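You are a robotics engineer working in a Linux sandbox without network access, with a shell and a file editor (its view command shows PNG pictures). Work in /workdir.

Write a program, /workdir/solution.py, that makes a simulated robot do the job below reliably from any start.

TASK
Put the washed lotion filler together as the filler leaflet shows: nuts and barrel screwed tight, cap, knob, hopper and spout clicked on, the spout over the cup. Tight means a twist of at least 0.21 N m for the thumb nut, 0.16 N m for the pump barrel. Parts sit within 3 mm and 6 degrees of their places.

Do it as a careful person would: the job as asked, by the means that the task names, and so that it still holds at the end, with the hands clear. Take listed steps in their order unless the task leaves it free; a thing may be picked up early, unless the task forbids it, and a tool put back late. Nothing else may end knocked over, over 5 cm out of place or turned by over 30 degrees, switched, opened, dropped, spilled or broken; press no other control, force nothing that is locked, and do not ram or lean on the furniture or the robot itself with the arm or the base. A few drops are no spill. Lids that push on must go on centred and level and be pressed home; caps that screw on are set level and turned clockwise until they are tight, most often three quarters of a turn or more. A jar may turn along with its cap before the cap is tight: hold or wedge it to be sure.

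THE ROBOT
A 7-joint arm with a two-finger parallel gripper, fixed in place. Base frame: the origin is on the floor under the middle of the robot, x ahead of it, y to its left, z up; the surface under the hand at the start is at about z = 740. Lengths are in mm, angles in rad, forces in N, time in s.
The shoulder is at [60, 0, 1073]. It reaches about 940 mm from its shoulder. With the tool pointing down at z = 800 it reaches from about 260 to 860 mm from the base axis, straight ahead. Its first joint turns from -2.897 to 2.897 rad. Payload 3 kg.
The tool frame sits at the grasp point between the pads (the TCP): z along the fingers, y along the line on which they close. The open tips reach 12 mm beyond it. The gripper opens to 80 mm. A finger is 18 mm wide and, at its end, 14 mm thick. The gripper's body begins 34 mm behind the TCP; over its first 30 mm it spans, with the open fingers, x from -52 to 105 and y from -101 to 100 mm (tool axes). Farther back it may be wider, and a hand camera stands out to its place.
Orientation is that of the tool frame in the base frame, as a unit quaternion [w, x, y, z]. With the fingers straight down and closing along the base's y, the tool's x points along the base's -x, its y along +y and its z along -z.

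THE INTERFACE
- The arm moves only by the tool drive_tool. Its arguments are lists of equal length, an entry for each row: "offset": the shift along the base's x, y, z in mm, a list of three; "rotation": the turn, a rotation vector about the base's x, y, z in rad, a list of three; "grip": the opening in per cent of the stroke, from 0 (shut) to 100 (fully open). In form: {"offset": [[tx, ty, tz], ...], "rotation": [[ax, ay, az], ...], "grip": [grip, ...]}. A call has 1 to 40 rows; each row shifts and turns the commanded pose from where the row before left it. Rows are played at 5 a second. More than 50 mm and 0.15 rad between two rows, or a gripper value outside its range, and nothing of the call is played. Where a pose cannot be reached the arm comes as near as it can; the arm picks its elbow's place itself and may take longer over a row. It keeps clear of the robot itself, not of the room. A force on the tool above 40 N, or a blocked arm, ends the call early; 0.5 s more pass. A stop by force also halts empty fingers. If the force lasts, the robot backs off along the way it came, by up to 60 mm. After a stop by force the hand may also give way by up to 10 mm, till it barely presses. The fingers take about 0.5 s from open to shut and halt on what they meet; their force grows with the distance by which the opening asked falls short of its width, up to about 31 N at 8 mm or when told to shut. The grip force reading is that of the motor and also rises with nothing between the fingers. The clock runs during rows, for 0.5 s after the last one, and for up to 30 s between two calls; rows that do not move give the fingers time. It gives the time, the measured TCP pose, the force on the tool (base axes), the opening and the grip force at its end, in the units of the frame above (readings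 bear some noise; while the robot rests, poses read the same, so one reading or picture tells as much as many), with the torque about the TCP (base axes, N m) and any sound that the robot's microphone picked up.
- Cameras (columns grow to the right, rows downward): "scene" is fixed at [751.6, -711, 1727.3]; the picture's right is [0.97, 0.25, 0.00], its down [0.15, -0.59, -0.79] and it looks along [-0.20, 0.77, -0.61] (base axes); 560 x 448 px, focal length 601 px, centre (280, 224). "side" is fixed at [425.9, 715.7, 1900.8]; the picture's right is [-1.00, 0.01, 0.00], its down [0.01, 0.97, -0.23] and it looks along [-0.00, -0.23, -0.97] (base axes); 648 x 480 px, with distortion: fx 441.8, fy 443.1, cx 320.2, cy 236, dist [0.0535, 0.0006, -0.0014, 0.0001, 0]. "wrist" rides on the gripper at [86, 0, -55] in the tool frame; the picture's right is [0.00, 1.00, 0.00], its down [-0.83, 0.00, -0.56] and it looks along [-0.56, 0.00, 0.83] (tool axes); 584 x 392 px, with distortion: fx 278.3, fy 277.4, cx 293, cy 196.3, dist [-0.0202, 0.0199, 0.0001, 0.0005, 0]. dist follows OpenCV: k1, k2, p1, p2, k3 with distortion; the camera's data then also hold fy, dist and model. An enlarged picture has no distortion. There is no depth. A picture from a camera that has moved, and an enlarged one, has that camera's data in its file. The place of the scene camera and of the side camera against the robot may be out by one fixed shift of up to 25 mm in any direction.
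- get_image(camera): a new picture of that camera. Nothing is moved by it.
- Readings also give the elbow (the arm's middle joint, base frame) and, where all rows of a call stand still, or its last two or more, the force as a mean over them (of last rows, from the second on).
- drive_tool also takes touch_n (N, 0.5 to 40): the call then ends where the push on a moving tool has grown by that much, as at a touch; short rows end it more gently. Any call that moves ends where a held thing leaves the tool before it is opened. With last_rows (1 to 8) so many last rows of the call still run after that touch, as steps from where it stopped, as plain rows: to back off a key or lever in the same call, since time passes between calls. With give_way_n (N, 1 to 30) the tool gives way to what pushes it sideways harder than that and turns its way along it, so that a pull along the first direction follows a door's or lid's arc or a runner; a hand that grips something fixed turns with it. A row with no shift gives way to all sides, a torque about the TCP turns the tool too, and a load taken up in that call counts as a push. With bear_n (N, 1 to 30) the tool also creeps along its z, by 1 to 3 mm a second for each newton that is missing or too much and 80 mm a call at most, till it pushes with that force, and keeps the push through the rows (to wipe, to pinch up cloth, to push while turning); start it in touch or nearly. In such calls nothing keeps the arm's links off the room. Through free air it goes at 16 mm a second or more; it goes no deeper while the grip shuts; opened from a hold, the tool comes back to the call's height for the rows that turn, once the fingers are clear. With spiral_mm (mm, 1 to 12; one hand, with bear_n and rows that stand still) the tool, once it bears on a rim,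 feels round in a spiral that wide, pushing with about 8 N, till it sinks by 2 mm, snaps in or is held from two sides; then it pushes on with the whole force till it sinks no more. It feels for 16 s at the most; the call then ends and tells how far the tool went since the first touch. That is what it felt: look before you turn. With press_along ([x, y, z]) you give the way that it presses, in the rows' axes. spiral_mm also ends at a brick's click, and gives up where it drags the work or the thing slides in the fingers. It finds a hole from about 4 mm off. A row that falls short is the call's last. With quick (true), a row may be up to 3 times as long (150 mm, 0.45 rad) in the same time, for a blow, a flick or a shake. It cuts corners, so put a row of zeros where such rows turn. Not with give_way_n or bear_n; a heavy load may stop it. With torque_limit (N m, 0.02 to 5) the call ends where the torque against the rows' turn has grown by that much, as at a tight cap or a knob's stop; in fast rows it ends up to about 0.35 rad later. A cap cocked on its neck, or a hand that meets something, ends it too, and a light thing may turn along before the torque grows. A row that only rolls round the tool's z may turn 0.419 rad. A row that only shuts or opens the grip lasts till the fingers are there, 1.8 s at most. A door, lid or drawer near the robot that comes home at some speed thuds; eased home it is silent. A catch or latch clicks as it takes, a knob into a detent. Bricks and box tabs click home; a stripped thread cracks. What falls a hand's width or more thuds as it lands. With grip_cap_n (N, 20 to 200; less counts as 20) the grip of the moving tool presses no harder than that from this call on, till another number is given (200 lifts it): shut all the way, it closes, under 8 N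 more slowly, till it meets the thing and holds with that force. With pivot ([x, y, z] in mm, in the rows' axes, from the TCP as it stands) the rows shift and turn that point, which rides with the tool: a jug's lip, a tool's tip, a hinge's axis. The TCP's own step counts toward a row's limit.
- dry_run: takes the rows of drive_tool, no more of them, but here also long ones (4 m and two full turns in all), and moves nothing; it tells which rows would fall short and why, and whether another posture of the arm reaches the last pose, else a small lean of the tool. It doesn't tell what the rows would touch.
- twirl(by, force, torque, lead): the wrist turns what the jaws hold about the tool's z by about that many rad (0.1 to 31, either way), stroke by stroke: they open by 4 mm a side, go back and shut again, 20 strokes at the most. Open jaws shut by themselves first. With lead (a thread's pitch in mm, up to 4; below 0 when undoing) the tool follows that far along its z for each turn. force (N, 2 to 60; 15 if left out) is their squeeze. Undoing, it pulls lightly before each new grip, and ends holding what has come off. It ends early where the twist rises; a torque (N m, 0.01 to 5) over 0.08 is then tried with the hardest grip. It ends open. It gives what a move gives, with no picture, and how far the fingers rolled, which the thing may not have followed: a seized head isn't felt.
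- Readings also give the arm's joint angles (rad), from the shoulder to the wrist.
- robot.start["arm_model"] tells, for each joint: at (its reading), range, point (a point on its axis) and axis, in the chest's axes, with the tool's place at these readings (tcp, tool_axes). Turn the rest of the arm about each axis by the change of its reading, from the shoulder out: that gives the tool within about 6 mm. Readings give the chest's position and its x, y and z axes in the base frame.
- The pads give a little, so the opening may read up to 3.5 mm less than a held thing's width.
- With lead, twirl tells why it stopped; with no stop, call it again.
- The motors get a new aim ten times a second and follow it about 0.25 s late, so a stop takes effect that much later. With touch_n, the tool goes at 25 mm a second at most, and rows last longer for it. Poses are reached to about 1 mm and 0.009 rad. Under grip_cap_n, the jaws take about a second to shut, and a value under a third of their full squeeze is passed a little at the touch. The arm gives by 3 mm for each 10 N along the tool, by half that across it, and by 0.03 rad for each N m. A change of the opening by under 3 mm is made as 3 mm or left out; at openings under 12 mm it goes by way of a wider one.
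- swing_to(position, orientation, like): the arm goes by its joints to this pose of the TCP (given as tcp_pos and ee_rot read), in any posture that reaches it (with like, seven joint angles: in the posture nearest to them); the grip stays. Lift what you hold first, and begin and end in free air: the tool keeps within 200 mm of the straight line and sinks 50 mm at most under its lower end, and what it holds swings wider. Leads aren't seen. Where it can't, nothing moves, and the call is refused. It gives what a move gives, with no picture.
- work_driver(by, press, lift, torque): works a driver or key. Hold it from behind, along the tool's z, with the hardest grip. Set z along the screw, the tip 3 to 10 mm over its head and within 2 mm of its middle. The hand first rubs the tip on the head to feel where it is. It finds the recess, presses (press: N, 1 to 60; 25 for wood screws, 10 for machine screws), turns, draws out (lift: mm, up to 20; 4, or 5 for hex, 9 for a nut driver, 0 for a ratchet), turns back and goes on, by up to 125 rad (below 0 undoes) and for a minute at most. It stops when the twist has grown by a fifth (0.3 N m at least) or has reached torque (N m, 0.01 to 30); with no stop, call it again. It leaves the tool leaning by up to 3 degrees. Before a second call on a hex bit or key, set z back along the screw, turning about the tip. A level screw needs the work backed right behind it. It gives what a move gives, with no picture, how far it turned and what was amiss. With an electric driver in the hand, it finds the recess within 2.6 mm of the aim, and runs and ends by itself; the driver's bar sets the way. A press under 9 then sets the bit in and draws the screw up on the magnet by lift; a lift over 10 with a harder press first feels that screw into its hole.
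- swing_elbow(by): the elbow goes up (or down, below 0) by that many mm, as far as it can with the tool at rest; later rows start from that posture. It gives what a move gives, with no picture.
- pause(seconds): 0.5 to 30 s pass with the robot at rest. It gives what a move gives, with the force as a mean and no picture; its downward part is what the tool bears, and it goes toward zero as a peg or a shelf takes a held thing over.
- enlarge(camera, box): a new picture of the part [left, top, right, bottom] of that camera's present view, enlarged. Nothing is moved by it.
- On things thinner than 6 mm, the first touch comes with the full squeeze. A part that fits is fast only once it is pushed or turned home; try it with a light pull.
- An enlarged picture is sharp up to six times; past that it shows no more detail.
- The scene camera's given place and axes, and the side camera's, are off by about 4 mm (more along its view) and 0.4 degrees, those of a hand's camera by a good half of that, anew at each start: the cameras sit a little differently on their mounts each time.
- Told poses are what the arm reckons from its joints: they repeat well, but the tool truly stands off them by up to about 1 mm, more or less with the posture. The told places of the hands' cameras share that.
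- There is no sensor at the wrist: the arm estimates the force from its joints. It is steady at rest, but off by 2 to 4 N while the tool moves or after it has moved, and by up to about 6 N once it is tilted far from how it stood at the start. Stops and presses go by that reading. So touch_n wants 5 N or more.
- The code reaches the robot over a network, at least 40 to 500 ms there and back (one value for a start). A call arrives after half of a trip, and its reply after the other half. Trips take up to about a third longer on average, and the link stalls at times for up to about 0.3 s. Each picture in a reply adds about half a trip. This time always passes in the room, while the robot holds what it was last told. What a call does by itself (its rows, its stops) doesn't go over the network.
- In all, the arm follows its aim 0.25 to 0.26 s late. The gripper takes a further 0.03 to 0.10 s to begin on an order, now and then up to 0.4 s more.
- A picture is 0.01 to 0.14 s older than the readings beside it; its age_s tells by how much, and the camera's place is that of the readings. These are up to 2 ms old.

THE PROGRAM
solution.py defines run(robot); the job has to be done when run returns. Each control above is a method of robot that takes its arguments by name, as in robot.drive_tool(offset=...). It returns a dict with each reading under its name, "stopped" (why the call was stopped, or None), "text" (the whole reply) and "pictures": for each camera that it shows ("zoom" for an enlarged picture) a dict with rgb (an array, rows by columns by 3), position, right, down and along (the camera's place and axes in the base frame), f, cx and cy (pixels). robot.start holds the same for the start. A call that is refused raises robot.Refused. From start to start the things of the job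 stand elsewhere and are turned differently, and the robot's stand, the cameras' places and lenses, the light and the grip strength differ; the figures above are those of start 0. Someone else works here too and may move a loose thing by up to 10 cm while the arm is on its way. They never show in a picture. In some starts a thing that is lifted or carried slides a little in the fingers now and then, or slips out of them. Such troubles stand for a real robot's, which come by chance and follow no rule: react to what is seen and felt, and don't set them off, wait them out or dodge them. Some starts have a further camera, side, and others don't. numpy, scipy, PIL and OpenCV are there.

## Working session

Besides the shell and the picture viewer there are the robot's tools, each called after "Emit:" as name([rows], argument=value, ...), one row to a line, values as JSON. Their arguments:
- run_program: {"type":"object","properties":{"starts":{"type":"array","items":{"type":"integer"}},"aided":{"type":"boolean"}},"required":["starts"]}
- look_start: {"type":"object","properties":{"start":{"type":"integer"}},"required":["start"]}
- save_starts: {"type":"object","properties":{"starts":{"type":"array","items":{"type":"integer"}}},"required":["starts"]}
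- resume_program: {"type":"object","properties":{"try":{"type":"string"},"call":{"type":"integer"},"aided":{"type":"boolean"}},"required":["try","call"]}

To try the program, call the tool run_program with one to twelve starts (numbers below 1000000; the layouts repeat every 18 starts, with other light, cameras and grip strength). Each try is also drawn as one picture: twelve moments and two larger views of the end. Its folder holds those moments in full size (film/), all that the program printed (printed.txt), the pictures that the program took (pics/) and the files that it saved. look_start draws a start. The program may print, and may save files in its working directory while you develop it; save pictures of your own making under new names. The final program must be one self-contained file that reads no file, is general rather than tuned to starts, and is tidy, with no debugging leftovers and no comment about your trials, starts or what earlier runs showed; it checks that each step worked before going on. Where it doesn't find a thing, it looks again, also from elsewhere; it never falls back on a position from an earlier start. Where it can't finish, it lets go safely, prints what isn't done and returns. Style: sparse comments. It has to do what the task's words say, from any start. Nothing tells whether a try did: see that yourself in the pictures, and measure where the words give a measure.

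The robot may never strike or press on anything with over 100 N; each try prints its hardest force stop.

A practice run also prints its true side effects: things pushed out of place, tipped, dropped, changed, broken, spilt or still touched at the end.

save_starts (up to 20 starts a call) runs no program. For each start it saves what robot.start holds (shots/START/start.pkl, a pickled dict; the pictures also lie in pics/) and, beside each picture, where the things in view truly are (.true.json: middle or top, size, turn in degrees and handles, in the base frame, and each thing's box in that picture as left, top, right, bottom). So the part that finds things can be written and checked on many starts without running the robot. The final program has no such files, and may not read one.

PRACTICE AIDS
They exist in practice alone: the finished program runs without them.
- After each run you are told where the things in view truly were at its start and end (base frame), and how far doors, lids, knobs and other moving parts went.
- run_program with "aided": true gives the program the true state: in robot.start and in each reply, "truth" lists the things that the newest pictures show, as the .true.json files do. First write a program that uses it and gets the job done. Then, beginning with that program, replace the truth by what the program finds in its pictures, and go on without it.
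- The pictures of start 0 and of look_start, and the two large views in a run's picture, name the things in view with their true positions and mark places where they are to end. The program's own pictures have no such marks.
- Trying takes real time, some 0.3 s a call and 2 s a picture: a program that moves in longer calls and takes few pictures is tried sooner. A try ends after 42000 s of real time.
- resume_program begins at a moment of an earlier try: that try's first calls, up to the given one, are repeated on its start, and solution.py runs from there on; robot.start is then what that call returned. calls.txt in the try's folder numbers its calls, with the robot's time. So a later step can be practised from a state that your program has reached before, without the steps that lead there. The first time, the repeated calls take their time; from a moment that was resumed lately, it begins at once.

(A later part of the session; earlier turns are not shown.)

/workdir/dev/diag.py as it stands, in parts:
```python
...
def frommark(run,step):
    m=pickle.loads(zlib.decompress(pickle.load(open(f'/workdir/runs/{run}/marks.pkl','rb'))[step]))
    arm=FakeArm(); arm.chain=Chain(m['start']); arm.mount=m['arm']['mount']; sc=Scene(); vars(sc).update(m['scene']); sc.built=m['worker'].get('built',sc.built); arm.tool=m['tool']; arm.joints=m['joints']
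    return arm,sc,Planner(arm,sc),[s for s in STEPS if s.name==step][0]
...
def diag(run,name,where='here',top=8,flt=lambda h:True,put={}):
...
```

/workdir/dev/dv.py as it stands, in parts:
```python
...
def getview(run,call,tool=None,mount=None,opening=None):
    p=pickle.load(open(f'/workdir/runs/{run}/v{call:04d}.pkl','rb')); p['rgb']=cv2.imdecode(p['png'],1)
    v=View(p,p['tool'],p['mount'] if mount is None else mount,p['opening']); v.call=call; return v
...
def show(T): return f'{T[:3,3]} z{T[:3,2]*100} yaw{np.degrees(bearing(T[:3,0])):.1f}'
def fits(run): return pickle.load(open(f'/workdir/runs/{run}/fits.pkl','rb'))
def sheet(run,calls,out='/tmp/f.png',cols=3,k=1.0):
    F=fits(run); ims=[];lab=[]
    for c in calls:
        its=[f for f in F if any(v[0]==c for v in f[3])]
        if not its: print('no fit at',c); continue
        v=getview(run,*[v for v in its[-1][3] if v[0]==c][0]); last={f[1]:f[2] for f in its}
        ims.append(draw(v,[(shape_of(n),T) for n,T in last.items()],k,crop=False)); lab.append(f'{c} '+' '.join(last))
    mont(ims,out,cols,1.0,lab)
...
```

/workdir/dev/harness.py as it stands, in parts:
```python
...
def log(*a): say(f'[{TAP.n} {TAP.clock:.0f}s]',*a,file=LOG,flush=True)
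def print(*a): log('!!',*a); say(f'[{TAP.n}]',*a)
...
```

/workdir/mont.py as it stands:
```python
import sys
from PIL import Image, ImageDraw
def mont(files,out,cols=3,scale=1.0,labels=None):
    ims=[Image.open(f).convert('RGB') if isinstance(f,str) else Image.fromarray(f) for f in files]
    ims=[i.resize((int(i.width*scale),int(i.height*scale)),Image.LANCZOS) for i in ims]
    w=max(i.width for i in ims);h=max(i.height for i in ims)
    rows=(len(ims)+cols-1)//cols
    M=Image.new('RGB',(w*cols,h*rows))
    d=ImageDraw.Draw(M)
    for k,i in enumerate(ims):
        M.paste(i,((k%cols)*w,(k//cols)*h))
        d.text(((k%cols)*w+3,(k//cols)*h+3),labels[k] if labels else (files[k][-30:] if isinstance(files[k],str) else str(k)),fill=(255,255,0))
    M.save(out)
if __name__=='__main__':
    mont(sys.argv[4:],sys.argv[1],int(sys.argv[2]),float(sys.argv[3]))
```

```bash
cd /workdir && export OMP_NUM_THREADS=1 && cat > /tmp/a.py <<'EOF'
exec(open('/workdir/dev/diag.py').read())
run='049_start143'
arm,sc,pl,st=frommark(run,'block'); print(show(sc.places['base']))
F=fits(run)
for f in F:
    if f[1]=='base' and f[3][0][0]<100: print(show(f[2]),[v[0] for v in f[3]])
sheet(run,[46,48],cols=2,k=1.3)
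EOF
python3 /tmp/a.py
```

```text
[306.15 524.09 739.88] z[  0.   0. 100.] yaw-132.4
[305.81 520.62 739.61] z[  0.   0. 100.] yaw-132.4 [46, 48]
[306.01 521.   739.77] z[  0.   0. 100.] yaw-132.4 [63, 65]
[305.79 521.   739.68] z[  0.   0. 100.] yaw-132.4 [80, 82]
```

View /tmp/f.png

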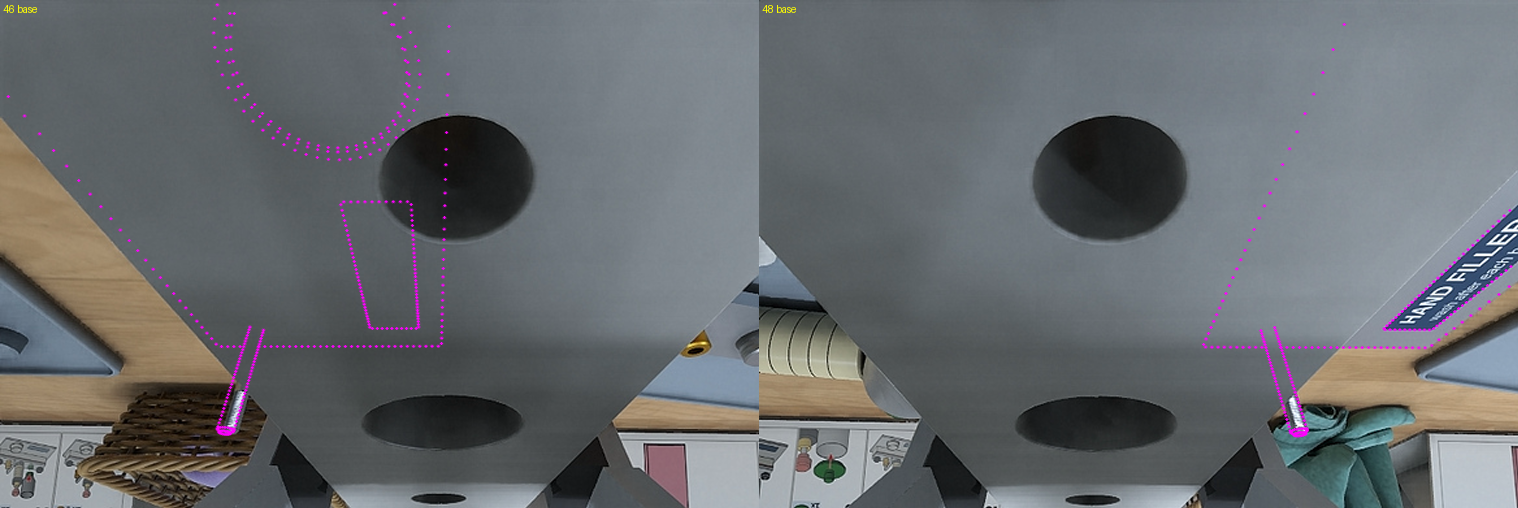

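```bash
cd /workdir && cat > dev/stripstat.py <<'EOF'
import glob,re,sys,numpy as np
num=lambda s:[float(x) for x in re.findall(r'-?\d+\.?\d*(?:e-?\d+)?',s)]
want=sys.argv[1]
for d in sorted(sum((glob.glob(f'/workdir/runs/{p}*_start*') for p in sys.argv[2:]),[])):
    try: L=open(d+'/log.txt').read().split('\n')
    except: continue
    step='';out=[]
    for l in L:
        if '== mark' in l: step=l.split('== mark')[1].split('cpu')[0].strip()
        if step!=want: continue
        if 'DROP' in l: out.append('DROP'); break
        if 'plan '+want in l and ' seat ' in l and 'array' in l: v=num(l.split('array')[1]); out.append(f'x{v[0]:.0f} z{v[2]:.0f} l{v[3]}')
        if ' target ' in l: v=num(l.split('moved')[1]); out.append(f'T({v[0]:.1f} {v[1]:.1f} {v[2]:.1f}) s{v[4]:.2f}/{v[5]:.2f}')
        if 'sink gap' in l: v=num(l.split('gap')[1]); out.append(f'g{v[0]:.1f}({v[1]:.1f} {v[2]:.1f})')
        if 'confirm' in l: v=num(l.split('confirm '+want)[1]); out.append(f'C({v[0]:.1f} {v[1]:.1f} {v[2]:.1f} p{v[4]:.1f} y{v[5]:.1f})')
    if out: print(d.split('/')[-1].replace('_start','/'),int(d.split('start')[1])%18,' '.join(out)[:150])
EOF
python3 dev/stripstat.py block 036 04[0389]
```

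```text
036/37 1 x-18 z24 l0.2 T(1.9 1.3 0.4) s0.88/0.22 g-0.4(-0.3 -0.1) C(0.3 0.2 -0.8 p0.2 y0.1)
036/39 3 x0 z25 l0.46 T(-0.6 0.7 0.1) s0.88/0.44 g0.1(0.2 0.5) C(-0.1 0.0 0.5 p-0.2 y0.2)
036/43 7 x0 z25 l0.6 T(1.3 -0.7 0.4) s0.94/0.47 g-0.1(0.6 -0.4) C(0.3 -0.0 -0.8 p0.2 y0.1)
036/44 8 x0 z25 l0.46 T(0.7 -0.1 -0.0) s0.93/0.46 g-0.4(0.1 -0.2) C(0.2 0.1 -0.3 p-0.1 y-0.1)
036/45 9 x-18 z31 l0.6 x0 z25 l0.46 T(0.1 -0.8 -0.6) s0.90/0.42 g-0.4(0.2 -0.7) C(0.0 0.2 -0.4 p0.0 y0.2)
036/50 14 x0 z22 l0.0 T(0.1 0.3 0.1) s0.90/0.37 g-0.5(0.4 -0.4) C(0.5 -0.1 -0.3 p-0.0 y0.1)
036/52 16 x0 z28 l0.0 T(0.1 0.9 -0.0) s0.89/0.39 g-0.9(0.4 0.2) C(0.1 0.3 -0.2 p-0.1 y-0.1)
036/55 1 x-18 z24 l0.2 T(1.2 0.7 0.4) s0.92/0.21 g-0.5(0.0 0.2) C(-0.1 0.1 -0.6 p0.0 y-0.2)
036/56 2 x0 z22 l0.0 T(-0.7 -0.2 -0.6) s0.92/0.37 g0.1(0.3 0.4) C(0.0 0.8 0.1 p-0.1 y-0.0)
036/59 5 x0 z22 l0.0 T(-0.2 0.5 -0.1) s0.89/0.33 g-0.3(0.1 -0.5) C(0.6 0.3 -0.3 p-0.1 y0.1)
036/60 6 x0 z25 l0.46 T(0.2 0.7 0.5) s0.91/0.45 g-0.5(0.4 -0.7) C(0.1 -0.2 -0.4 p-0.0 y0.1)
036/64 10 x0 z22 l0.0 T(0.0 -0.7 -1.2) s0.86/0.37 g41.7(-0.0 0.3) g40.9(-0.4 0.7) g-0.1(-0.9 0.7) C(-0.6 -0.4 -0.1 p-0.1 y0.4)
040/112 4 x0 z28 l0.0 T(0.9 -0.3 0.5) s0.84/0.43 g-0.3(-0.2 0.4) C(-0.6 -0.1 -0.2 p-0.0 y0.1)
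040/116 8 x0 z25 l0.46 T(-1.0 1.6 -0.5) s0.82/0.44 g-1.1(-0.5 0.3) C(0.0 0.4 -0.6 p0.0 y-0.1)
043/126 0 x0 z22 l0.0 T(0.6 0.1 0.6) s0.77/0.42 g-0.6(-0.2 0.8) C(-0.5 0.3 -0.5 p-0.3 y0.2)
043/127 1 x-18 z24 l0.33 T(-0.6 0.7 -0.3) s0.86/0.18 g-0.6(0.1 0.6) C(-0.5 -0.4 -0.1 p0.1 y0.2)
043/128 2 x0 z22 l0.0 T(0.3 0.5 0.2) s0.87/0.42 g-0.7(-0.1 -0.4) C(0.8 -0.6 -0.7 p-0.1 y0.1)
043/129 3 x0 z22 l0.0 T(0.1 0.8 0.0) s0.82/0.36 g-0.8(-0.0 0.1) C(0.3 0.1 -0.8 p-0.1 y-0.0)
043/130 4 x0 z28 l0.0 T(-0.4 0.9 -0.2) s0.91/0.21 g0.2(-0.0 0.3) C(-0.1 0.1 0.4 p-0.3 y-0.1)
043/131 5 x0 z22 l0.0 T(0.8 0.4 0.1) s0.79/0.43 g-0.1(-0.2 0.4) C(-0.4 -0.0 -0.2 p-0.2 y-0.1)
043/132 6 x0 z25 l0.46 T(1.1 0.2 0.0) s0.89/0.46 g35.2(-0.2 0.6) g35.3(-0.2 0.6) g-0.3(-0.6 0.3) C(-0.9 0.5 -0.7 p-0.0 y0.0)
043/133 7 x0 z25 l0.6 T(-0.8 -0.1 -0.4) s0.93/0.42 g-0.6(0.3 -0.0) C(-0.2 -0.1 -0.8 p0.2 y-0.1)
043/134 8 x0 z25 l0.46 T(0.1 0.9 -0.1) s0.84/0.45 g41.3(-0.5 0.3) g40.7(-0.4 0.3) g-0.6(0.1 -0.4) C(-0.8 -0.1 -0.3 p0.2 y-0.1)
043/135 9 x-18 z31 l0.6 x0 z25 l0.46 T(-1.1 1.6 -1.0) s0.88/0.45 g0.1(0.0 1.1) C(-0.9 -0.5 0.1 p-0.2 y0.1)
043/136 10 x0 z31 l0.6 T(-1.2 2.1 0.2) s0.87/0.42 g-0.1(-0.5 0.3) C(-0.2 -0.1 -0.2 p-0.2 y-0.1)
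043/137 11 x18 z24 l0.33 T(-0.8 0.8 -0.4) s0.93/0.35 g-0.3(-0.2 0.1) C(0.2 -0.1 -0.2 p-0.4 y0.1)
048/129 3 x0 z22 l0.0 T(-0.5 1.1 0.1) s0.80/0.37 g-1.4(-0.1 0.5) C(-0.2 0.2 -0.9 p-0.1 y0.1)
048/135 9 x-18 z31 l0.6 x0 z25 l0.46 T(-1.1 1.9 -0.8) s0.87/0.45 g-0.6(-0.1 -0.7) C(0.8 -0.1 -0.1 p-0.2 y0.1)
049/128 2 x0 z22 l0.0 T(0.1 0.7 -0.1) s0.86/0.43 g-0.5(0.5 0.4) C(0.3 0.6 -0.2 p-0.1 y0.1)
049/130 4 x0 z28 l0.0 T(-0.5 0.3 0.1) s0.89/0.19 g0.6(0.3 0.3) C(-0.1 -0.0 0.1 p-0.3 y-0.2)
049/138 12 x0 z22 l0.0 T(-0.6 1.2 -0.3) s0.86/0.44 g-0.7(0.2 0.7) C(-0.3 0.4 -0.1 p-0.4 y0.3)
049/139 13 x0 z22 l0.0 T(-0.1 -0.8 -0.3) s0.83/0.35 g0.0(0.3 0.2) C(0.2 -0.1 0.1 p0.1 y-0.2)
049/140 14 x0 z22 l0.0 T(0.3 0.0 -0.3) s0.84/0.41 g36.0(0.3 1.0) g-0.0(0.3 1.2) C(-0.5 0.5 0.3 p-0.2 y0.0)
049/141 15 x0 z22 l0.0 x0 z22 l0.0 T(2.2 -0.4 -0.2) s0.79/0.42 g37.1(-0.4 -0.2) g-1.1(-0.1 -0.4) C(0.5 0.2 -0.9 p-0.1 y0.0)
049/142 16 x0 z28 l0.0 T(0.8 -0.5 -0.4) s0.89/0.21 g-0.7(0.5 -0.1) C(0.3 0.4 -0.3 p-0.0 y-0.0)
049/143 17 x-18 z24 l0.33 T(-0.3 -3.5 -0.3) s0.73/0.10 g63.3(0.4 0.1) g63.3(0.4 0.4) g40.6(2.0 3.5) T(0.2 0.4 0.2) s0.74/0.09 g63.1(0.4 0.8) g63.2(0.6 0.3) g40.0
049/144 0 x0 z22 l0.0 T(0.5 0.8 -0.2) s0.87/0.15 g0.1(-0.2 0.2) C(0.0 0.4 -0.4 p-0.1 y-0.2)
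049/145 1 x-18 z24 l0.33 T(0.2 0.8 0.1) s0.83/0.09 g0.2(0.4 0.2) C(-0.4 0.0 -0.2 p-0.1 y0.0)
049/146 2 x0 z22 l0.0 T(1.3 0.6 1.3) s0.76/0.43 g-1.3(0.1 0.0) C(-0.3 -0.2 -1.1 p0.0 y0.2)
049/147 3 x0 z22 l0.0 T(-0.7 1.0 -0.2) s0.80/0.40 g40.8(0.3 0.1) g34.4(0.0 0.7) g1.6(-0.7 1.1) C(0.5 -0.0 -0.7 p-0.2 y0.1)
```

```bash
cd /workdir && python3 dev/stripstat.py gasket 036 04[0389]; awk -F'[][ ]+' '$2>=140 && $2<=204' runs/049_start130/log.txt | grep -v -E "travel \[.*1100" | cut -c1-200
```

```text
036/37 1 x45 z9 l0.0 T(0.1 -0.0 -0.6) s0.94/0.30 g-0.6(0.5 -0.6) C(-0.6 0.0 -0.2 p-0.0 y0.2)
036/39 3 x25 z9 l0.0 T(-0.1 0.2 0.5) s0.96/0.28 g-0.2(0.1 0.1) C(-0.1 0.3 -0.0 p-0.2 y0.1)
036/43 7 x0 z9 l0.0 T(-0.2 0.2 0.3) s0.88/0.35 g0.6(0.3 0.1) C(-0.8 0.6 6.0 p-3.1 y-0.0) C(-0.8 0.6 6.0 p-3.1 y-0.0) x0 z9 l0.0 T(1.1 -0.1 -0.0) s0.88/0.35 g-1
036/44 8 x0 z9 l0.0 T(0.1 0.1 0.0) s0.88/0.32 g6.1(0.3 -0.0) g0.7(0.4 0.1) C(0.5 -0.3 -0.1 p-0.0 y-0.1)
036/45 9 x0 z9 l0.0 T(0.2 0.2 0.3) s0.85/0.36 g0.3(-0.2 0.3) C(1.1 1.5 -0.3 p-0.0 y-0.4)
036/50 14 x0 z9 l0.0 T(-0.1 0.0 -0.1) s0.87/0.33 g4.5(-0.1 0.0) g0.7(0.3 0.2) C(-0.1 -0.0 -0.1 p0.1 y-0.2)
036/52 16 x0 z9 l0.0 T(0.1 -0.0 -0.0) s0.89/0.35 g2.1(0.2 0.0) g0.3(0.1 0.2) C(-0.3 -0.2 6.3 p3.9 y0.2) C(-0.3 -0.2 6.3 p3.9 y0.2) x0 z9 l0.0 T(0.1 0.3 0.0) s0.
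036/55 1 x45 z9 l0.0 T(-0.1 0.1 -0.2) s0.94/0.30 g-0.5(-0.1 0.3) C(-0.2 -0.4 -0.2 p-0.1 y0.0)
036/56 2 x0 z9 l0.0 T(0.2 -0.1 0.1) s0.90/0.34 g0.2(0.7 0.2) C(-0.3 0.8 -0.1 p-0.0 y-0.0)
036/59 5 x0 z9 l0.0 T(0.1 0.1 0.0) s0.89/0.35 g-0.5(0.3 -0.0) C(-0.2 -0.1 -0.1 p-0.1 y0.1)
036/60 6 x0 z9 l0.0 T(0.0 0.3 0.2) s0.86/0.30 g3.6(0.3 0.2) g0.4(-0.6 -0.3) C(-0.6 -0.3 -0.2 p-0.0 y-0.1)
036/64 10 x0 z9 l0.0 T(-0.2 -0.4 -0.1) s0.90/0.35 g26.4(1.1 -0.3) g0.3(-0.1 0.2) C(0.3 0.5 -0.3 p0.1 y0.0)
040/112 4 x0 z9 l0.0 x0 z9 l0.0 T(0.6 -1.3 0.1) s0.78/0.44 g1.1(0.7 0.0) C(-0.6 0.4 5.6 p-2.9 y0.1) C(-0.6 0.4 5.6 p-2.9 y0.1) x0 z9 l0.0 T(0.2 0.1 0.1) s0.76/0
040/116 8 x0 z9 l0.0 T(-1.2 1.3 0.6) s0.75/0.44 g0.0(0.3 -0.1) C(0.1 -0.2 -0.8 p0.1 y-0.1)
043/126 0 x0 z9 l0.0 T(-0.0 0.5 -0.1) s0.84/0.41 g-0.0(0.1 0.0) C(0.1 0.2 -0.4 p0.3 y0.1)
043/127 1 x45 z9 l0.0 T(-0.6 -0.0 -0.0) s0.87/0.31 g1.4(-0.4 0.2) C(-0.9 -0.2 3.1 p-2.2 y0.1) C(-0.9 -0.2 3.1 p-2.2 y0.1) x0 z9 l0.0 T(0.1 -0.3 0.2) s0.81/0.43 
043/128 2 x0 z9 l0.0 T(-0.0 1.3 0.1) s0.86/0.44 g2.1(-0.1 0.4) g0.3(0.1 0.2) C(-0.3 -0.2 6.1 p3.9 y0.3) C(-0.3 -0.2 6.1 p3.9 y0.3) x0 z9 l0.0 T(0.4 0.9 0.2) s0.
043/129 3 x25 z9 l0.0 T(0.1 -0.1 -0.8) s0.87/0.42 g1.7(0.7 0.1) g-1.3(0.5 0.7) C(-0.0 0.4 -0.4 p0.0 y0.0)
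043/130 4 x0 z9 l0.0 T(-0.3 -0.0 0.1) s0.80/0.43 g0.3(0.5 0.3) C(0.2 0.3 0.1 p-0.1 y0.1)
043/131 5 x0 z9 l0.0 T(-0.0 0.0 -0.3) s0.80/0.41 g0.8(-0.3 0.1) C(-0.5 -0.7 6.0 p-3.2 y-0.1) C(-0.5 -0.7 6.0 p-3.2 y-0.1) x0 z9 l0.0 T(-0.2 -0.1 0.1) s0.80/0.42
043/132 6 x0 z9 l0.0 T(0.0 -0.1 0.2) s0.85/0.45 g0.6(0.0 0.0) C(0.1 -0.5 -0.1 p0.2 y-0.1)
043/133 7 x0 z9 l0.0 T(0.7 1.3 0.4) s0.75/0.43 g-1.0(-0.2 0.0) C(-0.3 -0.2 -0.7 p-0.1 y-0.1)
043/134 8 x0 z9 l0.0 T(-0.3 0.1 0.2) s0.78/0.45 g1.9(0.1 0.2) g0.7(0.4 0.3) C(0.6 -0.8 2.4 p1.0 y-0.5) C(0.6 -0.8 2.4 p1.0 y-0.5) x0 z9 l0.0 T(0.0 -0.2 0.1) s0.
043/135 9 x0 z9 l0.0 T(-0.9 1.3 0.3) s0.79/0.43 g-0.2(0.3 0.4) C(-0.2 -0.2 0.1 p-0.2 y-0.1)
043/136 10 x0 z9 l0.0 T(0.1 0.8 -0.1) s0.79/0.39 g-0.5(-0.0 0.4) C(0.4 -0.1 -0.4 p-0.4 y-0.0)
043/137 11 x0 z9 l0.0 T(-0.2 0.7 -0.2) s0.81/0.39 g4.0(0.3 0.2) g0.3(0.4 -0.1) C(0.8 -0.2 -0.1 p-0.4 y-0.3)
048/129 3 x25 z9 l0.0 T(0.0 -0.2 -0.7) s0.85/0.42 g-0.0(0.4 -0.1) C(0.1 0.2 -0.6 p-0.0 y-0.0)
048/135 9 x0 z9 l0.0 T(0.3 -0.1 0.4) s0.82/0.44 g6.6(0.6 0.2) g6.1(0.5 0.2) g0.4(0.4 -0.3) C(-0.4 -0.6 2.2 p-1.0 y0.7) C(-0.4 -0.6 2.2 p-1.0 y0.7) x0 z9 l0.0 T(
049/128 2 x0 z9 l0.0 T(0.3 0.1 0.0) s0.85/0.44 g4.8(0.2 0.7) g2.4(0.4 0.9) g-6.3(0.5 -1.1) C(0.7 -0.4 -0.4 p-0.1 y-0.1)
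049/130 4 x0 z9 l0.0 T(-0.2 0.2 0.0) s0.79/0.43 g0.9(0.1 -0.1) C(-0.1 -0.2 5.8 p-3.3 y-0.2) C(-0.1 -0.2 5.8 p-3.3 y-0.2) x0 z9 l0.0
049/138 12 x0 z9 l0.0 T(0.1 0.2 -0.2) s0.82/0.44 g0.3(0.3 -0.3) C(0.5 -0.4 -0.1 p-0.3 y-0.1)
049/139 13 x0 z9 l0.0 T(0.1 -0.0 0.1) s0.80/0.44 g-0.3(-0.5 -0.3) C(-0.1 0.5 -0.5 p0.0 y0.1)
049/140 14 x0 z9 l0.0 T(-0.2 0.0 0.3) s0.83/0.40 g0.1(-0.2 0.2) C(1.0 0.3 -0.2 p-0.1 y0.1)
049/141 15 x0 z9 l0.0 T(0.1 0.0 -0.4) s0.79/0.41 g-0.7(-0.0 -0.1) C(-0.3 0.1 -0.4 p-0.2 y0.1)
049/142 16 x0 z9 l0.0 T(0.1 0.7 0.1) s0.77/0.45 g0.1(0.1 0.8) C(-0.6 0.2 -0.4 p0.0 y-0.0)
049/144 0 x0 z9 l0.0 T(-0.1 0.7 0.0) s0.80/0.40 g0.1(-0.0 0.6) C(-0.6 -0.1 -0.2 p0.0 y0.0)
049/145 1 x45 z9 l0.0 T(0.3 1.1 0.0) s0.85/0.15 g7.2(0.8 -0.9) g7.2(0.7 -0.8) g-7.1(0.6 0.3) C(-0.3 0.1 -0.1 p-0.2 y0.2)
049/146 2 x0 z9 l0.0 T(0.1 -0.0 -0.6) s0.81/0.42 g6.3(-0.7 0.8) g6.3(-0.6 0.8) g-3.4(1.4 0.1) C(0.5 0.3 -0.9 p0.1 y-0.3)
049/147 3 x25 z9 l0.0 T(-0.1 -0.1 -0.2) s0.79/0.44 g0.4(0.2 0.4) C(-0.6 0.2 -0.4 p-0.1 y0.1)
[140 245s] travel [520.46 476.32 873.94] tops [893. 893.] miss [0.77 0.62] astray 10
[141 245s]   target base [ -15. -109.   50.] [109. -15.  50.] moved [-0.19  0.17  0.01] yaw -53.03 score 0.79 seen 0.43
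[144 251s] travel [411.36 491.91 843.95] tops [884. 884.] miss [0.68 0.62] astray 13
[145 251s]   in hand gasket [-0.    0.01 -0.01] [ 0.02  0.   -0.01] score 0.97 seen 0.55
[146 253s]   trim [0.27 0.03 0.  ] [-0.98  1.31  0.33]
[147 255s]   sink gap 0.95 off [ 0.11 -0.11] [1.4 0.  3.7]
[151 260s]   confirm gasket [-0.15 -0.21  5.78] [ 0.2  -3.28 -0.19] score 0.95 seen 0.63
[151 260s]    truth gasket [412.0, 490.0, 788.0] [779.0, 798.0] yaw -53.0 tilt 4 
[151 260s]   base 0.87 -> 0.89 [ 0.15  0.03 -0.1 ] -0.16
[151 260s]   confirm gasket [-0.15 -0.21  5.78] [ 0.2  -3.28 -0.19] score 0.95 seen 0.63
[151 260s]    truth gasket [412.0, 490.0, 788.0] [779.0, 798.0] yaw -53.0 tilt 4 
[151 260s] !! gasket: the gasket does not sit in its place
[154 267s] travel [ 359.41  429.45 1080.  ] tops [ 917. 1080.] miss [0.75 0.58] astray 1
[178 297s]   base 0.81 -> 0.82 [ 0.6   0.39 -0.16] 0.05
[178 297s]   tray [136.77 644.97 740.18] z[  0.   0. 100.] yaw135.0 0.98
[178 297s]   tray [572.12 217.06 740.16] z[  0.   0. 100.] yaw-45.8 0.86
[178 297s] survey: stray [] missing []
[179 310s] travel [411.85 491.35 958.51] tops [1098.  959.] miss [2.22 0.24] astray 8
[181 313s] travel [411.85 491.35 958.51] tops [957. 959.] miss [1.77 0.37] astray 19
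[183 316s] travel [411.85 491.35 958.51] tops [957. 959.] miss [2.3 0.4] astray 33
[184 316s]    identify 0.07:0.87 0.07:0.87 0.18:0.28 0.07:0.87 0.07:0.87 0.17:0.29 0.17:0.29
[184 316s]   examine gasket [411.91 491.24 785.69] 3 views: [411.92 490.9  787.54] z[-3.15  6.49 99.74] yaw126.7 score 0.87 seen 0.78
[184 316s]    truth gasket [412.0, 490.0, 788.0] [779.0, 798.0] yaw -53.0 tilt 4 
[185 322s] travel [ 358.64  430.09 1080.  ] tops [ 963. 1080.] miss [2.37 0.82] astray 7
[186 324s] plan gasket merit 0.81 seat (array([0., 0., 9.]), 0.0, [12.0, 12.0], [0.81])
[188 330s] travel [409.27 496.35 871.32] tops [1066.  905.] miss [0.65 0.36] astray 6
[189 330s]   sight gasket [411.26 491.5  786.29] z[-3.52  5.93 99.76] yaw126.7 moved [-0.65  0.59 -1.25] score 0.99 seen 0.67
[191 333s]   sight gasket [411.29 491.62 786.33] z[-3.95  5.52 99.77] yaw126.8 moved [0.02 0.12 0.04] score 0.99 seen 0.66
[192 334s]   trim [0.85 0.49 0.01] [-0.92  1.24  2.67]
[193 336s]   trim [ 0.04 -0.1   0.01] [ 0.71 -0.95  0.98]
[195 339s]   gripped gasket 49.8 34.1 off [-0.28  0.19 -0.41] [ 2.21 -0.45 -0.65]
[197 342s]   in hand gasket [ 0.11 -0.05  0.3 ] [ 0.09 -0.41 -0.15] score 1.00 seen 0.55
[199 346s] travel [395.83 383.   874.77] tops [852. 875.] miss [0.56 0.57] astray 5
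[202 349s]    > drive_tool {} | ft_force: [1.0, -1.3, -0.6] opening: 0.0 stopped in row 7: the held thing left the tool; the commanded pose is now the measured one
[202 349s] !! gasket: the gasket slipped out of the fingers
```

```bash
cd /workdir && export OMP_NUM_THREADS=1 && awk -F'[][ ]+' '$2>=229 && $2<=247' runs/049_start130/log.txt | cut -c1-220; cat > /tmp/a.py <<'EOF'
exec(open('/workdir/dev/dv.py').read())
run='049_start130'
calls=sorted(int(os.path.basename(f)[1:5]) for f in glob.glob(f'/workdir/runs/{run}/v*.pkl'))
cs=[c for c in calls if 200<=c<=247]; print(cs)
sel=[200,213,215,217]+cs[-6:-1]
mont([getview(run,c).rgb for c in sel if c in cs],'/tmp/f.png',3,0.85,[str(c) for c in sel if c in cs])
EOF
python3 /tmp/a.py
```

```text
[229 385s]   base 0.84 -> 0.86 [ 0.57  0.37 -0.17] -0.04
[229 385s]   tray [136.96 645.15 740.1 ] z[  0.   0. 100.] yaw135.0 0.99
[229 385s]   tray [571.97 217.08 740.21] z[  0.   0. 100.] yaw-45.8 0.86
[229 385s]   doubtful gasket 0.37 [534.61 446.81 740.  ] z[  0.   0. 100.] yaw-50.0 | 0.32 [494.36 490.45 753.01] z[  0.   0. 100.] yaw127.7 |
[229 385s] survey: stray ['gasket'] missing ['gasket']
[230 401s] travel [534.61 446.81 920.  ] tops [1097.  920.] miss [0.49 0.2 ] astray 12
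[232 405s] travel [534.61 446.81 920.  ] tops [921. 920.] miss [0.87 0.25] astray 4
[234 410s] travel [534.61 446.81 920.  ] tops [920. 920.] miss [1.77 0.54] astray 47
[235 410s]    identify 0.00:0.18 0.00:0.18 0.00:0.27 0.00:0.28 0.00:0.28 0.00:0.27 0.00:0.22
[235 410s]   examine gasket [534.61 446.81 740.  ] 3 views: [533.41 445.73 753.31] z[  0.   0. 100.] yaw-149.9 score 0.28 seen 0.63
[235 410s]    truth gasket [519.0, 451.0, 804.0] [740.0, 867.0] yaw -55.0 tilt 33 
[236 419s] travel [494.36 490.45 933.01] tops [920. 933.] miss [1.38 0.42] astray 5
[238 421s] travel [494.36 490.45 933.01] tops [933. 933.] miss [1.68 0.25] astray 7
[240 425s] travel [494.36 490.45 933.01] tops [933. 933.] miss [1.42 0.41] astray 36
[241 425s]    identify 0.00:0.15 0.00:0.16 0.00:0.31 0.00:0.37 0.00:0.37 0.00:0.31 0.00:0.31
[241 425s]   examine gasket [494.36 490.45 753.01] 3 views: [496.89 495.82 752.92] z[  0.  -0. 100.] yaw-119.4 score 0.37 seen 0.62
[241 425s]    truth gasket [519.0, 451.0, 804.0] [740.0, 867.0] yaw -55.0 tilt 33 
[242 434s] travel [520.67 476.05 920.  ] tops [933. 920.] miss [1.28 0.28] astray 1
[244 436s] travel [520.67 476.05 920.  ] tops [920. 920.] miss [1.4  0.21] astray 7
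[246 441s] travel [520.67 476.05 920.  ] tops [919. 920.] miss [1.62 0.73] astray 42
[247 441s]    identify 0.00:0.10 0.00:0.15 0.00:0.28 0.00:0.27 0.00:0.27 0.00:0.27 0.00:0.27
[247 441s]   examine gasket [520.67 476.05 740.  ] 3 views: [519.74 475.12 754.24] z[ -0.   0. 100.] yaw1.0 score 0.28 seen 0.66
[247 441s]    truth gasket [519.0, 451.0, 804.0] [740.0, 867.0] yaw -55.0 tilt 33 
[247 441s] !! gasket: the gasket is not to be seen
[200, 207, 209, 211, 213, 215, 217, 219, 221, 223, 225, 227, 229, 231, 233, 235, 237, 239, 241, 243, 245, 247]
```

View /tmp/f.png

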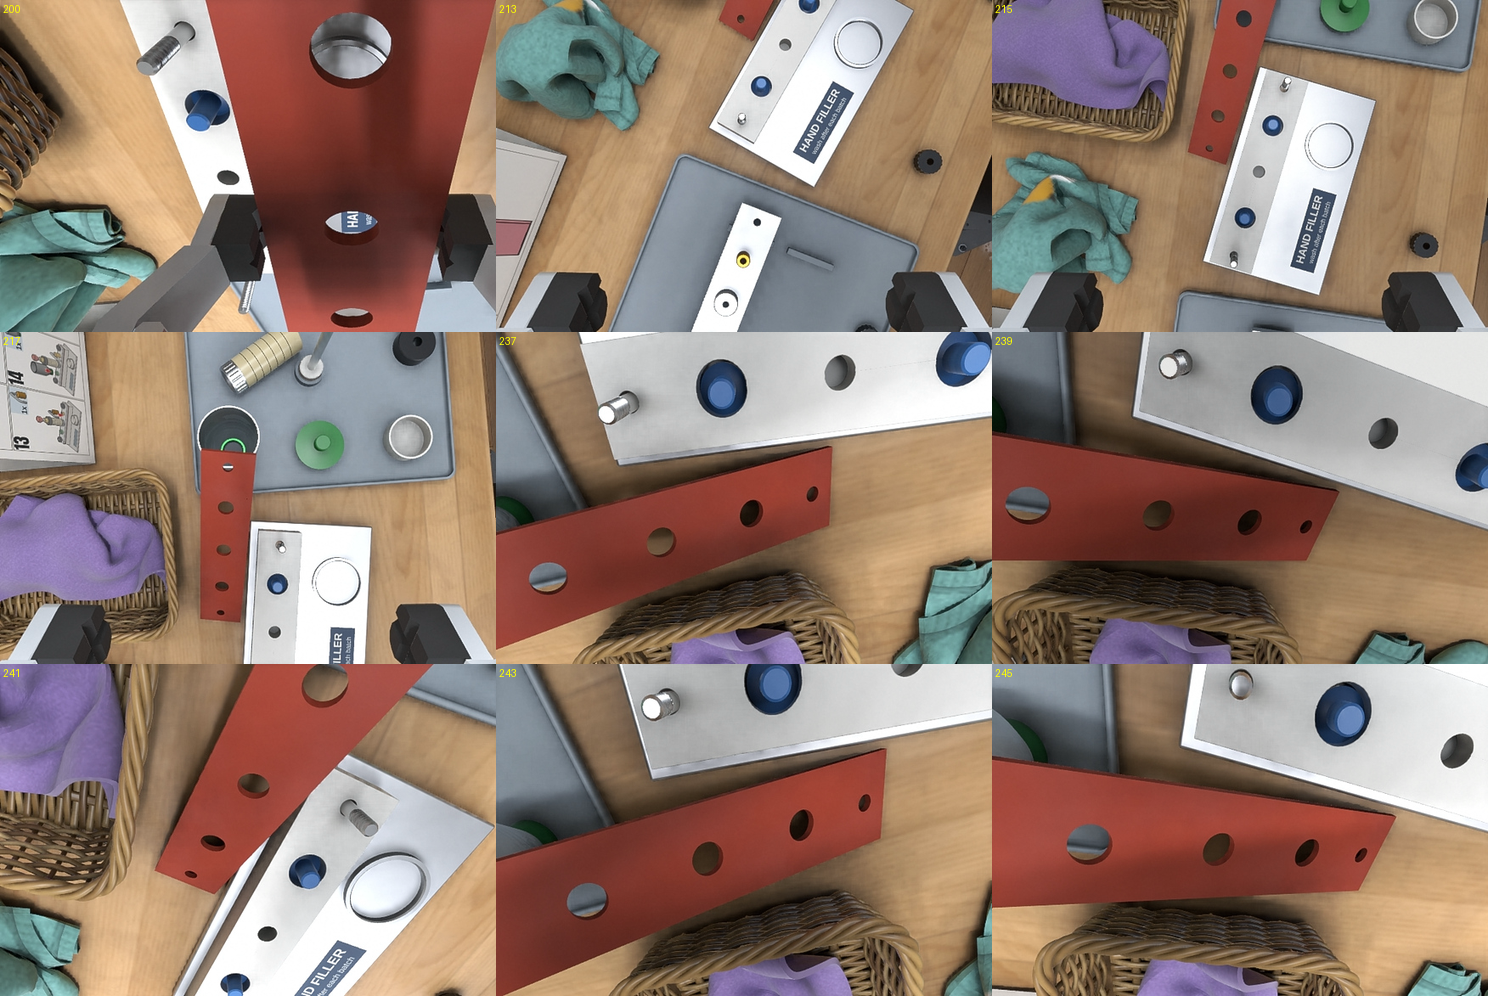

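```bash
cd /workdir && W=170 python3 dev/brief.py 049_start128 049_start139 049_start141 | cut -c1-185
```

```text
##### 049_start128 layout 2
 67 valve 1: sight valve 1 [89.29 625.35 744.67] z[0. 0. 100.] yaw-71.9 moved [-0. 0.01 -0.02] score 0.48 seen 1.00
 67 valve 1: !! valve 1: the valve 1 is not where it was
 94 valve 1: survey: stray ['valve 1'] missing [] valve 1 [26.94 637.22 745.01] z[0. 0. 100.] yaw40.8
 169 valve 2: in hand valve 2 [0.3 0.13 3.45] [-0.26 -0.16 -0. ] score 0.87 seen 0.74
 194 gasket: in hand gasket [0.18 0.02 3.29] [-0.03 0.01 0.06] score 0.92 seen 0.56
 197 gasket: sink gap 4.77 off [0.18 0.71] [-2.5 0.8 1.1]
 198 gasket: sink gap 2.37 off [0.39 0.95] [-0.7 2.2 6.1]
 199 gasket: sink gap -6.30 off [0.47 -1.1 ] [-1.36 1.24 8.34]
 223 cover: in hand cover [0.1 0.06 2.55] [0. 0.15 -0.1 ] score 0.90 seen 0.63
 389 barrel: plan barrel merit 0.00 seat None
 389 barrel: plan piston merit 1.00 via None [88.22 635.02 745.22]  yaw0.0 [0., 0., 128.], 0.0, [12.0, 12.0], [1.0]
 411 barrel: plan barrel merit 0.00 seat None
 411 barrel: plan hopper merit 1.00 via None [526.36 217.85 745.25]  yaw0.0 [0., 0., 102.], 0.0, [12.0, 12.0], [1.0]
 635 spout: plan spout merit 0.05 via cover [402.37 377.44 796.09]  yaw103.2 [-4.36, 0.44, 23.09], 0.82, [12.0, 12.0], [0.27, 0.09]
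 641 spout: !! replan spout 0.60 -> 0.00
 642 spout: plan spout merit 0.04 via None [142.7 589.28 757.16]  yaw-120.0 [-5.97, 0.6 , 19. ], 1.57, [12.0, 12.0], [0.76, 0.27, 0.29, 0.3]
 656 spout: in hand spout [-0.16 -0.59 -1. ] [-11.26 -0.47 0.8 ] score 0.90 seen 0.68
 665 spout: plan spout merit 0.05 via cover [402.37 377.44 796.09]  yaw103.2 [-4.86, 0.49, 22.49], 0.95, [12.0, 12.0], [0.2, 0.29, 0.3]
 690 spout: plan spout merit 0.09 via cover [401.9 378.27 795.98]  yaw-46.8 [0. , -49.4 , 59.16], 0.2, [12.0, 12.0], [0.28, 0.3]
 702 spout: drive_tool {stopped in row 7: the held thing left the tool; the commanded pose is now the measured one
 702 spout: !! spout: the spout slipped out of the fingers
 703 spout: HEARD  thud
 729 spout: survey: stray ['spout'] missing [] spout [493.13 280.43 756.98] z[-51.82 85.53 -0. ] yaw-148.8
 738 spout: plan spout merit 0.03 via None [250.46 696.85 757.12]  yaw-60.0 [-5.97, 0.6 , 19. ], 1.57, [4.5, 12.0], [0.11, 0.28, 0.3, 0.22]
 738 spout: plan lid merit 0.95 via None [88.14 635.06 745.19]  yaw0.0 [0., 0., 28.], 0.0, [12.0, 12.0], [0.95]
 753 spout: in hand lid [0.01 -0.04 5.89] [-0.09 -0.23 0. ] score 0.77 seen 0.69
 764 spout: plan spout merit 0.04 via None [229.24 675.64 757.12]  yaw-60.0 [-5.97, 0.6 , 19. ], 1.57, [12.0, 12.0], [0.48, 0.28, 0.3, 0.22]
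 788 spout: plan spout merit 0.05 via cover [402.2 377.11 796.92]  yaw103.0 [-4.36, 0.44, 23.09], 0.82, [12.0, 12.0], [0.26, 0.3, 0.22]
 816 spout: plan spout merit 0.09 via cover [401.9 378.37 795.86]  yaw-47.0 [0. , -49.4 , 59.16], 0.2, [12.0, 12.0], [0.25, 0.3]
 827 spout: HEARD  thud stopped in row 7: the held thing left the tool; the co
 827 spout: !! spout: the spout slipped out of the fingers
 854 spout: survey: stray ['spout'] missing [] spout [509.26 279.32 757. ] z[-69.58 71.82 -0. ] yaw-135.9
 863 spout: plan spout merit 0.03 via None [171.68 733.75 757.08]  yaw60.0 [-7.96, 0.8 , 19.01], 1.57, [12.0, 12.0], [0.13, 0.25, 0.25, 0.3]
 865 spout: !! replan spout 0.24 -> 0.00
 866 spout: plan spout merit 0.03 via None [687.28 357.26 757.22]  yaw-0.0 [-7.96, -0.8 , 19.01], 1.57, [12.0, 12.0], [0.08, 0.25, 0.25, 0.3]
 888 spout: plan spout merit 0.05 via cover [401.9 378.37 795.86]  yaw103.0 [-4.36, 0.44, 23.09], 0.82, [12.0, 12.0], [0.25, 0.25, 0.3]
 915 spout: plan spout merit 0.09 via cover [402. 378.17 796.13]  yaw-47.0 [0. , -49.4 , 59.16], 0.2, [12.0, 12.0], [0.25, 0.3]
    nut 1:16rad nut 2:38rad nut 1b:22rad barrel:12rad cap:22 knob:10 spout:18 hopper:18 lid:13(no) | end 1064 calls 2354 s, cpu 266
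##### 049_start139 layout 13
 248 nut 2: !! replan nut 2 0.78 -> 0.06
 271 nut 2: sink gap 12.41 off [-0.21 0.14] [0.3 0.8 1.9]
 272 nut 2: sink gap 11.91 off [-0.21 0.04] [0.3 0.7 1. ]
 360 barrel: plan barrel merit 0.00 seat None
 360 barrel: plan hopper merit 1.00 via None [51.58 635.98 745.15]  yaw0.0 [0., 0., 102.], 0.0, [12.0, 12.0], [1.0]
 386 barrel: !! replan barrel 0.55 -> 0.07
 387 barrel: plan barrel merit 0.16 seat [-5.35, 0. , 47.72], 1.1, [12.0, 12.0], [0.16]
 599 spout: plan spout merit 0.00 seat None
 599 spout: !! spout: there is no hold on the spout
 626 spout: survey: stray [] missing []
 635 spout: plan spout merit 0.02 via None [684.31 230.67 757.2 ]  yaw-90.0 [-5.97, 0.6 , 19. ], 1.57, [12.0, 12.0], [0.87, 0.05, 0.21, 0.07]
 658 spout: plan spout merit 0.02 via cover [334.89 561.17 796.96]  yaw-16.6 [-7.09, 0.71, 22.63], 1.1, [12.0, 12.0], [0.05, 0.21, 0.25, 0.2]
 688 spout: plan spout merit 0.04 via cover [335.23 560.91 796.24]  yaw-46.6 [-4.36, 0.44, 23.09], 0.82, [12.0, 12.0], [0.18, 0.07]
 720 spout: plan spout merit 0.07 seat [0. , -49.03, 59.26], 0.33, [12.0, 12.0], [0.07]
 769 spout: confirm spout [-1.54 0.12 0.07] [0.09 -0.16 -3.04] score 0.91 seen 0.86
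 819 lid: in hand lid [-0.04 0.01 -0.38] [0.01 0.03 0. ] score 0.65 seen 0.67
    nut 1:16rad nut 2:38rad nut 1b:22rad barrel:12rad cap:13 knob:16 spout:13 hopper:13 lid:13(no) | end 849 calls 2057 s, cpu 129
##### 049_start141 layout 15
 44 block: drive_tool {stopped in row 7: the held thing left the tool; the commanded pose is now the measured one
 44 block: !! block: the block slipped out of the fingers
 72 block: survey: stray ['block'] missing [] block [620.61 377.34 744.8 ] z[0. 0. 100.] yaw-87.1
 99 block: sink gap 37.15 off [-0.44 -0.22] [2.3 -0.2 -5.1]
 227 nut 1: in hand nut 1 [0.15 0. 3.17] [-0.02 0.46 0. ] score 0.92 seen 0.77
 367 barrel: plan barrel merit 0.10 via None [469.33 372.06 763.78]  yaw-90.0 [0., 0., 62.], 1.57, [12.0, 12.0], [0.34, 0.33]
 397 barrel: sight barrel [467.38 368.14 763.69] z[100. -0.36 -0. ] yaw89.8 moved [-2.01 -4.33 0.86] score 0.87 seen 1.00
 597 spout: plan spout merit 0.01 via None [393.63 401.4 756.96]  yaw90.0 [-5.97, 0.6 , 19. ], 1.57, [12.0, 12.0], [0.86, 0.03, 0.09, 0.06]
 625 spout: plan spout merit 0.01 via cover [417.96 25.12 795.06]  yaw-28.2 [-5.32, 0.53, 21.72], 1.1, [12.0, 12.0], [0.03, 0.09, 0.06]
 647 spout: !! spout: the arm stopped on its way: out of reach
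 682 spout: survey: stray [] missing []
 692 spout: plan spout merit 0.01 via None [472.49 379.93 756.95]  yaw-30.0 [-5.97, 0.6 , 19. ], 1.57, [12.0, 12.0], [0.79, 0.01, 0.1, 0.05]
 710 spout: plan spout merit 0.01 via None [564.94 339.3 756.95]  yaw-90.0 [-5.97, 0.6 , 19. ], 1.57, [12.0, 12.0], [0.88, 0.01, 0.1, 0.05]
 727 spout: plan spout merit 0.01 via cover [416.89 23.72 795.08]  yaw-28.2 [-5.32, 0.53, 21.72], 1.1, [12.0, 12.0], [0.01, 0.1, 0.05]
 729 spout: sight spout [566.01 344.76 756.41] z[-99.92 -3.9 0. ] yaw-87.8 moved [1.56 4.98 0.5 ] score 0.90 seen 1.00
 747 spout: !! spout: the arm stopped on its way: out of reach
 781 spout: survey: stray [] missing []
 791 spout: plan spout merit 0.01 via cover [416.91 23.38 794.73]  yaw-88.2 [-7.67, 0.77, 21.14], 1.3, [12.0, 4.5], [0.01, 0.05, 0.11, 0.05]
 815 spout: plan spout merit 0.02 via cover [417.11 24.14 794.87]  yaw-148.2 [-0. , -50. , 59.1], 0.0, [12.0, 12.0], [0.05, 0.1, 0.05]
 826 spout: in hand spout [3.59 -0.04 4.51] [0.91 -8.48 -0.09] score 0.97 seen 0.33
 845 spout: plan spout merit 0.03 seat [0. , -49.03, 59.26], 0.33, [12.0, 12.0], [0.03]
    nut 1:16rad nut 2:38rad nut 1b:22rad barrel:12rad cap:12 knob:15 spout:9 hopper:14 lid:13(no) | end 965 calls 2361 s, cpu 217
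```

```bash
cd /workdir && W=170 python3 dev/brief.py 049_start142 049_start144 049_start145 | cut -c1-185 | grep -v -E "gasket: sink|block: sink"
```

```text
##### 049_start142 layout 16
 32 block: plan block merit 0.14 seat [0., 0., 28.], 0.0, [12.0, 12.0], [0.14]
 159 cover: in hand cover [0.38 -0.06 3.23] [-0.28 -0.21 0.48] score 0.88 seen 0.63
 599 cup: sink gap 2.57 off [0.08 -0.08] [-1.2 -1.4 1.6]
 604 spout: plan spout merit 0.01 via None [508.2 110.8 757.04]  yaw120.0 [7.96, 0.8 , 19.01], 1.57, [12.0, 12.0], [0.01, 0.08]
 631 spout: plan spout merit 0.06 via None [39.3 600.16 757.07]  yaw120.0 [5.97, 0.6 , 19. ], 1.57, [12.0, 12.0], [0.87, 0.08]
 654 spout: plan spout merit 0.06 via None [39.3 600.16 757.07]  yaw120.0 [5.97, 0.6 , 19. ], 1.57, [12.0, 12.0], [0.86, 0.08]
 673 spout: plan spout merit 0.06 via None [39.3 600.16 757.07]  yaw120.0 [5.97, 0.6 , 19. ], 1.57, [12.0, 12.0], [0.86, 0.08]
 675 spout: sight spout [35.86 605.75 756.36] z[86.82 49.61 0. ] yaw119.7 moved [-2.91 5.06 0.19] score 0.93 seen 1.00
 693 spout: plan spout merit 0.06 via None [39.3 600.16 757.07]  yaw120.0 [5.97, 0.6 , 19. ], 1.57, [12.0, 12.0], [0.86, 0.08]
 712 spout: plan spout merit 0.06 via None [39.3 600.16 757.07]  yaw120.0 [5.97, 0.6 , 19. ], 1.57, [12.0, 12.0], [0.86, 0.08]
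 730 spout: plan spout merit 0.06 via None [39.3 600.16 757.07]  yaw120.0 [5.97, 0.6 , 19. ], 1.57, [12.0, 12.0], [0.86, 0.08]
 748 spout: plan spout merit 0.06 via None [39.3 600.16 757.07]  yaw120.0 [5.97, 0.6 , 19. ], 1.57, [12.0, 12.0], [0.86, 0.08]
 767 spout: plan spout merit 0.06 via None [39.3 600.16 757.07]  yaw120.0 [5.97, 0.6 , 19. ], 1.57, [12.0, 12.0], [0.86, 0.08]
 787 spout: !! spout: the spout cannot be brought to its seat
 814 spout: survey: stray [] missing []
 825 spout: plan spout merit 0.08 seat [4.36, 0.44, 23.09], 0.82, [12.0, 12.0], [0.08]
    nut 1:16rad nut 2:39rad nut 1b:24rad barrel:12rad cap:11 knob:14 spout:8 hopper:14 lid:12(no) | end 944 calls 2360 s, cpu 140
##### 049_start144 layout 0
 31 : doubtful barrel 0.66 [645.12 289.93 745. ] z[0. 0. 100.] yaw86.3 | 0.31 [423.63 258.56 745. ] z[0. 0. 100.] yaw-0.9 | 0.29 [423.66 258.87 840.01] z[-0. 0. -100.] yaw-12.0
 590 spout: plan spout merit 0.04 via None [510.47 129.72 757.08]  yaw120.0 [-5.97, 0.6 , 19. ], 1.57, [12.0, 12.0], [0.88, 0.18, 0.31, 0.17]
 614 spout: plan spout merit 0.04 via cover [426.55 439.54 795.88]  yaw134.0 [-5.82, 0.58, 24.46], 0.82, [12.0, 12.0], [0.13, 0.23, 0.22]
 642 spout: plan spout merit 0.08 seat [0. , -49.03, 59.26], 0.33, [12.0, 12.0], [0.08]
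 672 spout: !! spout: the spout is not home
 698 spout: survey: stray [] missing []
 721 spout: !! spout: the spout is not home
 749 spout: survey: stray [] missing []
 760 spout: !! spout: the spout is not home
 787 spout: survey: stray [] missing []
 827 spout: confirm spout [-1.01 0.71 -0.97] [-1.32 -0.05 -3.49] score 0.92 seen 0.86
    nut 1:16rad nut 2:38rad nut 1b:24rad barrel:12rad cap:18 knob:20 spout:9 hopper:15 lid:13(no) | end 908 calls 2362 s, cpu 238
##### 049_start145 layout 1
 65 valve 1: sight valve 1 [-15.29 747.29 744.61] z[0. 0. 100.] yaw83.2 moved [-0. 0.01 -0.02] score 0.47 seen 1.00
 65 valve 1: !! valve 1: the valve 1 is not where it was
 93 valve 1: survey: stray ['valve 1'] missing [] valve 1 [-35.58 723.25 744.99] z[0. 0. 100.] yaw-40.1
 185 gasket: in hand gasket [0.35 0.01 0.32] [-0.01 -5.56 0.13] score 0.98 seen 0.46
 425 barrel: plan barrel merit 0.00 seat None
 425 barrel: plan hopper merit 1.00 via None [36.47 653.27 745.07]  yaw0.0 [0., 0., 102.], 0.0, [12.0, 12.0], [1.0]
 450 barrel: plan barrel merit 0.10 via None [135.46 815.9 763.84]  yaw-120.0 [-6., 0., 28.], 1.57, [12.0, 12.0], [0.3, 0.32]
 476 barrel: sight barrel [140.71 822.93 762.62] z[86.7 -49.82 0.93] yaw58.1 moved [5.14 6.09 -0.59] score 0.96 seen 1.00
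 677 spout: plan spout merit 0.03 via None [465.48 279.71 757.1 ]  yaw90.0 [-5.97, 0.6 , 19. ], 1.57, [12.0, 12.0], [0.86, 0.1, 0.12, 0.2]
 700 spout: plan spout merit 0.03 via cover [299.05 479.64 796.19]  yaw-12.7 [-5.32, 0.53, 21.72], 1.1, [12.0, 12.0], [0.1, 0.12, 0.2]
 729 spout: plan spout merit 0.05 via cover [300.44 479.48 795.39]  yaw-162.7 [-0.87, -49.4 , 59.29], 0.36, [12.0, 12.0], [0.12, 0.16]
 758 spout: plan spout merit 0.17 seat [4.36, -0.44, 23.09], 0.82, [12.0, 12.0], [0.17]
 810 hopper: drive_tool {stopped in row 7: the held thing left the tool; the commanded pose is now the measured one
 810 hopper: !! hopper: the hopper slipped out of the fingers
 838 hopper: survey: stray ['hopper'] missing [] hopper [37. 651.66 744.98] z[0. 0. 100.] yaw80.0
    nut 1:16rad nut 2:38rad nut 1b:24rad barrel:12rad cap:12 knob:13 spout:20 hopper:13 lid:13(no) | end 926 calls 2130 s, cpu 106
```

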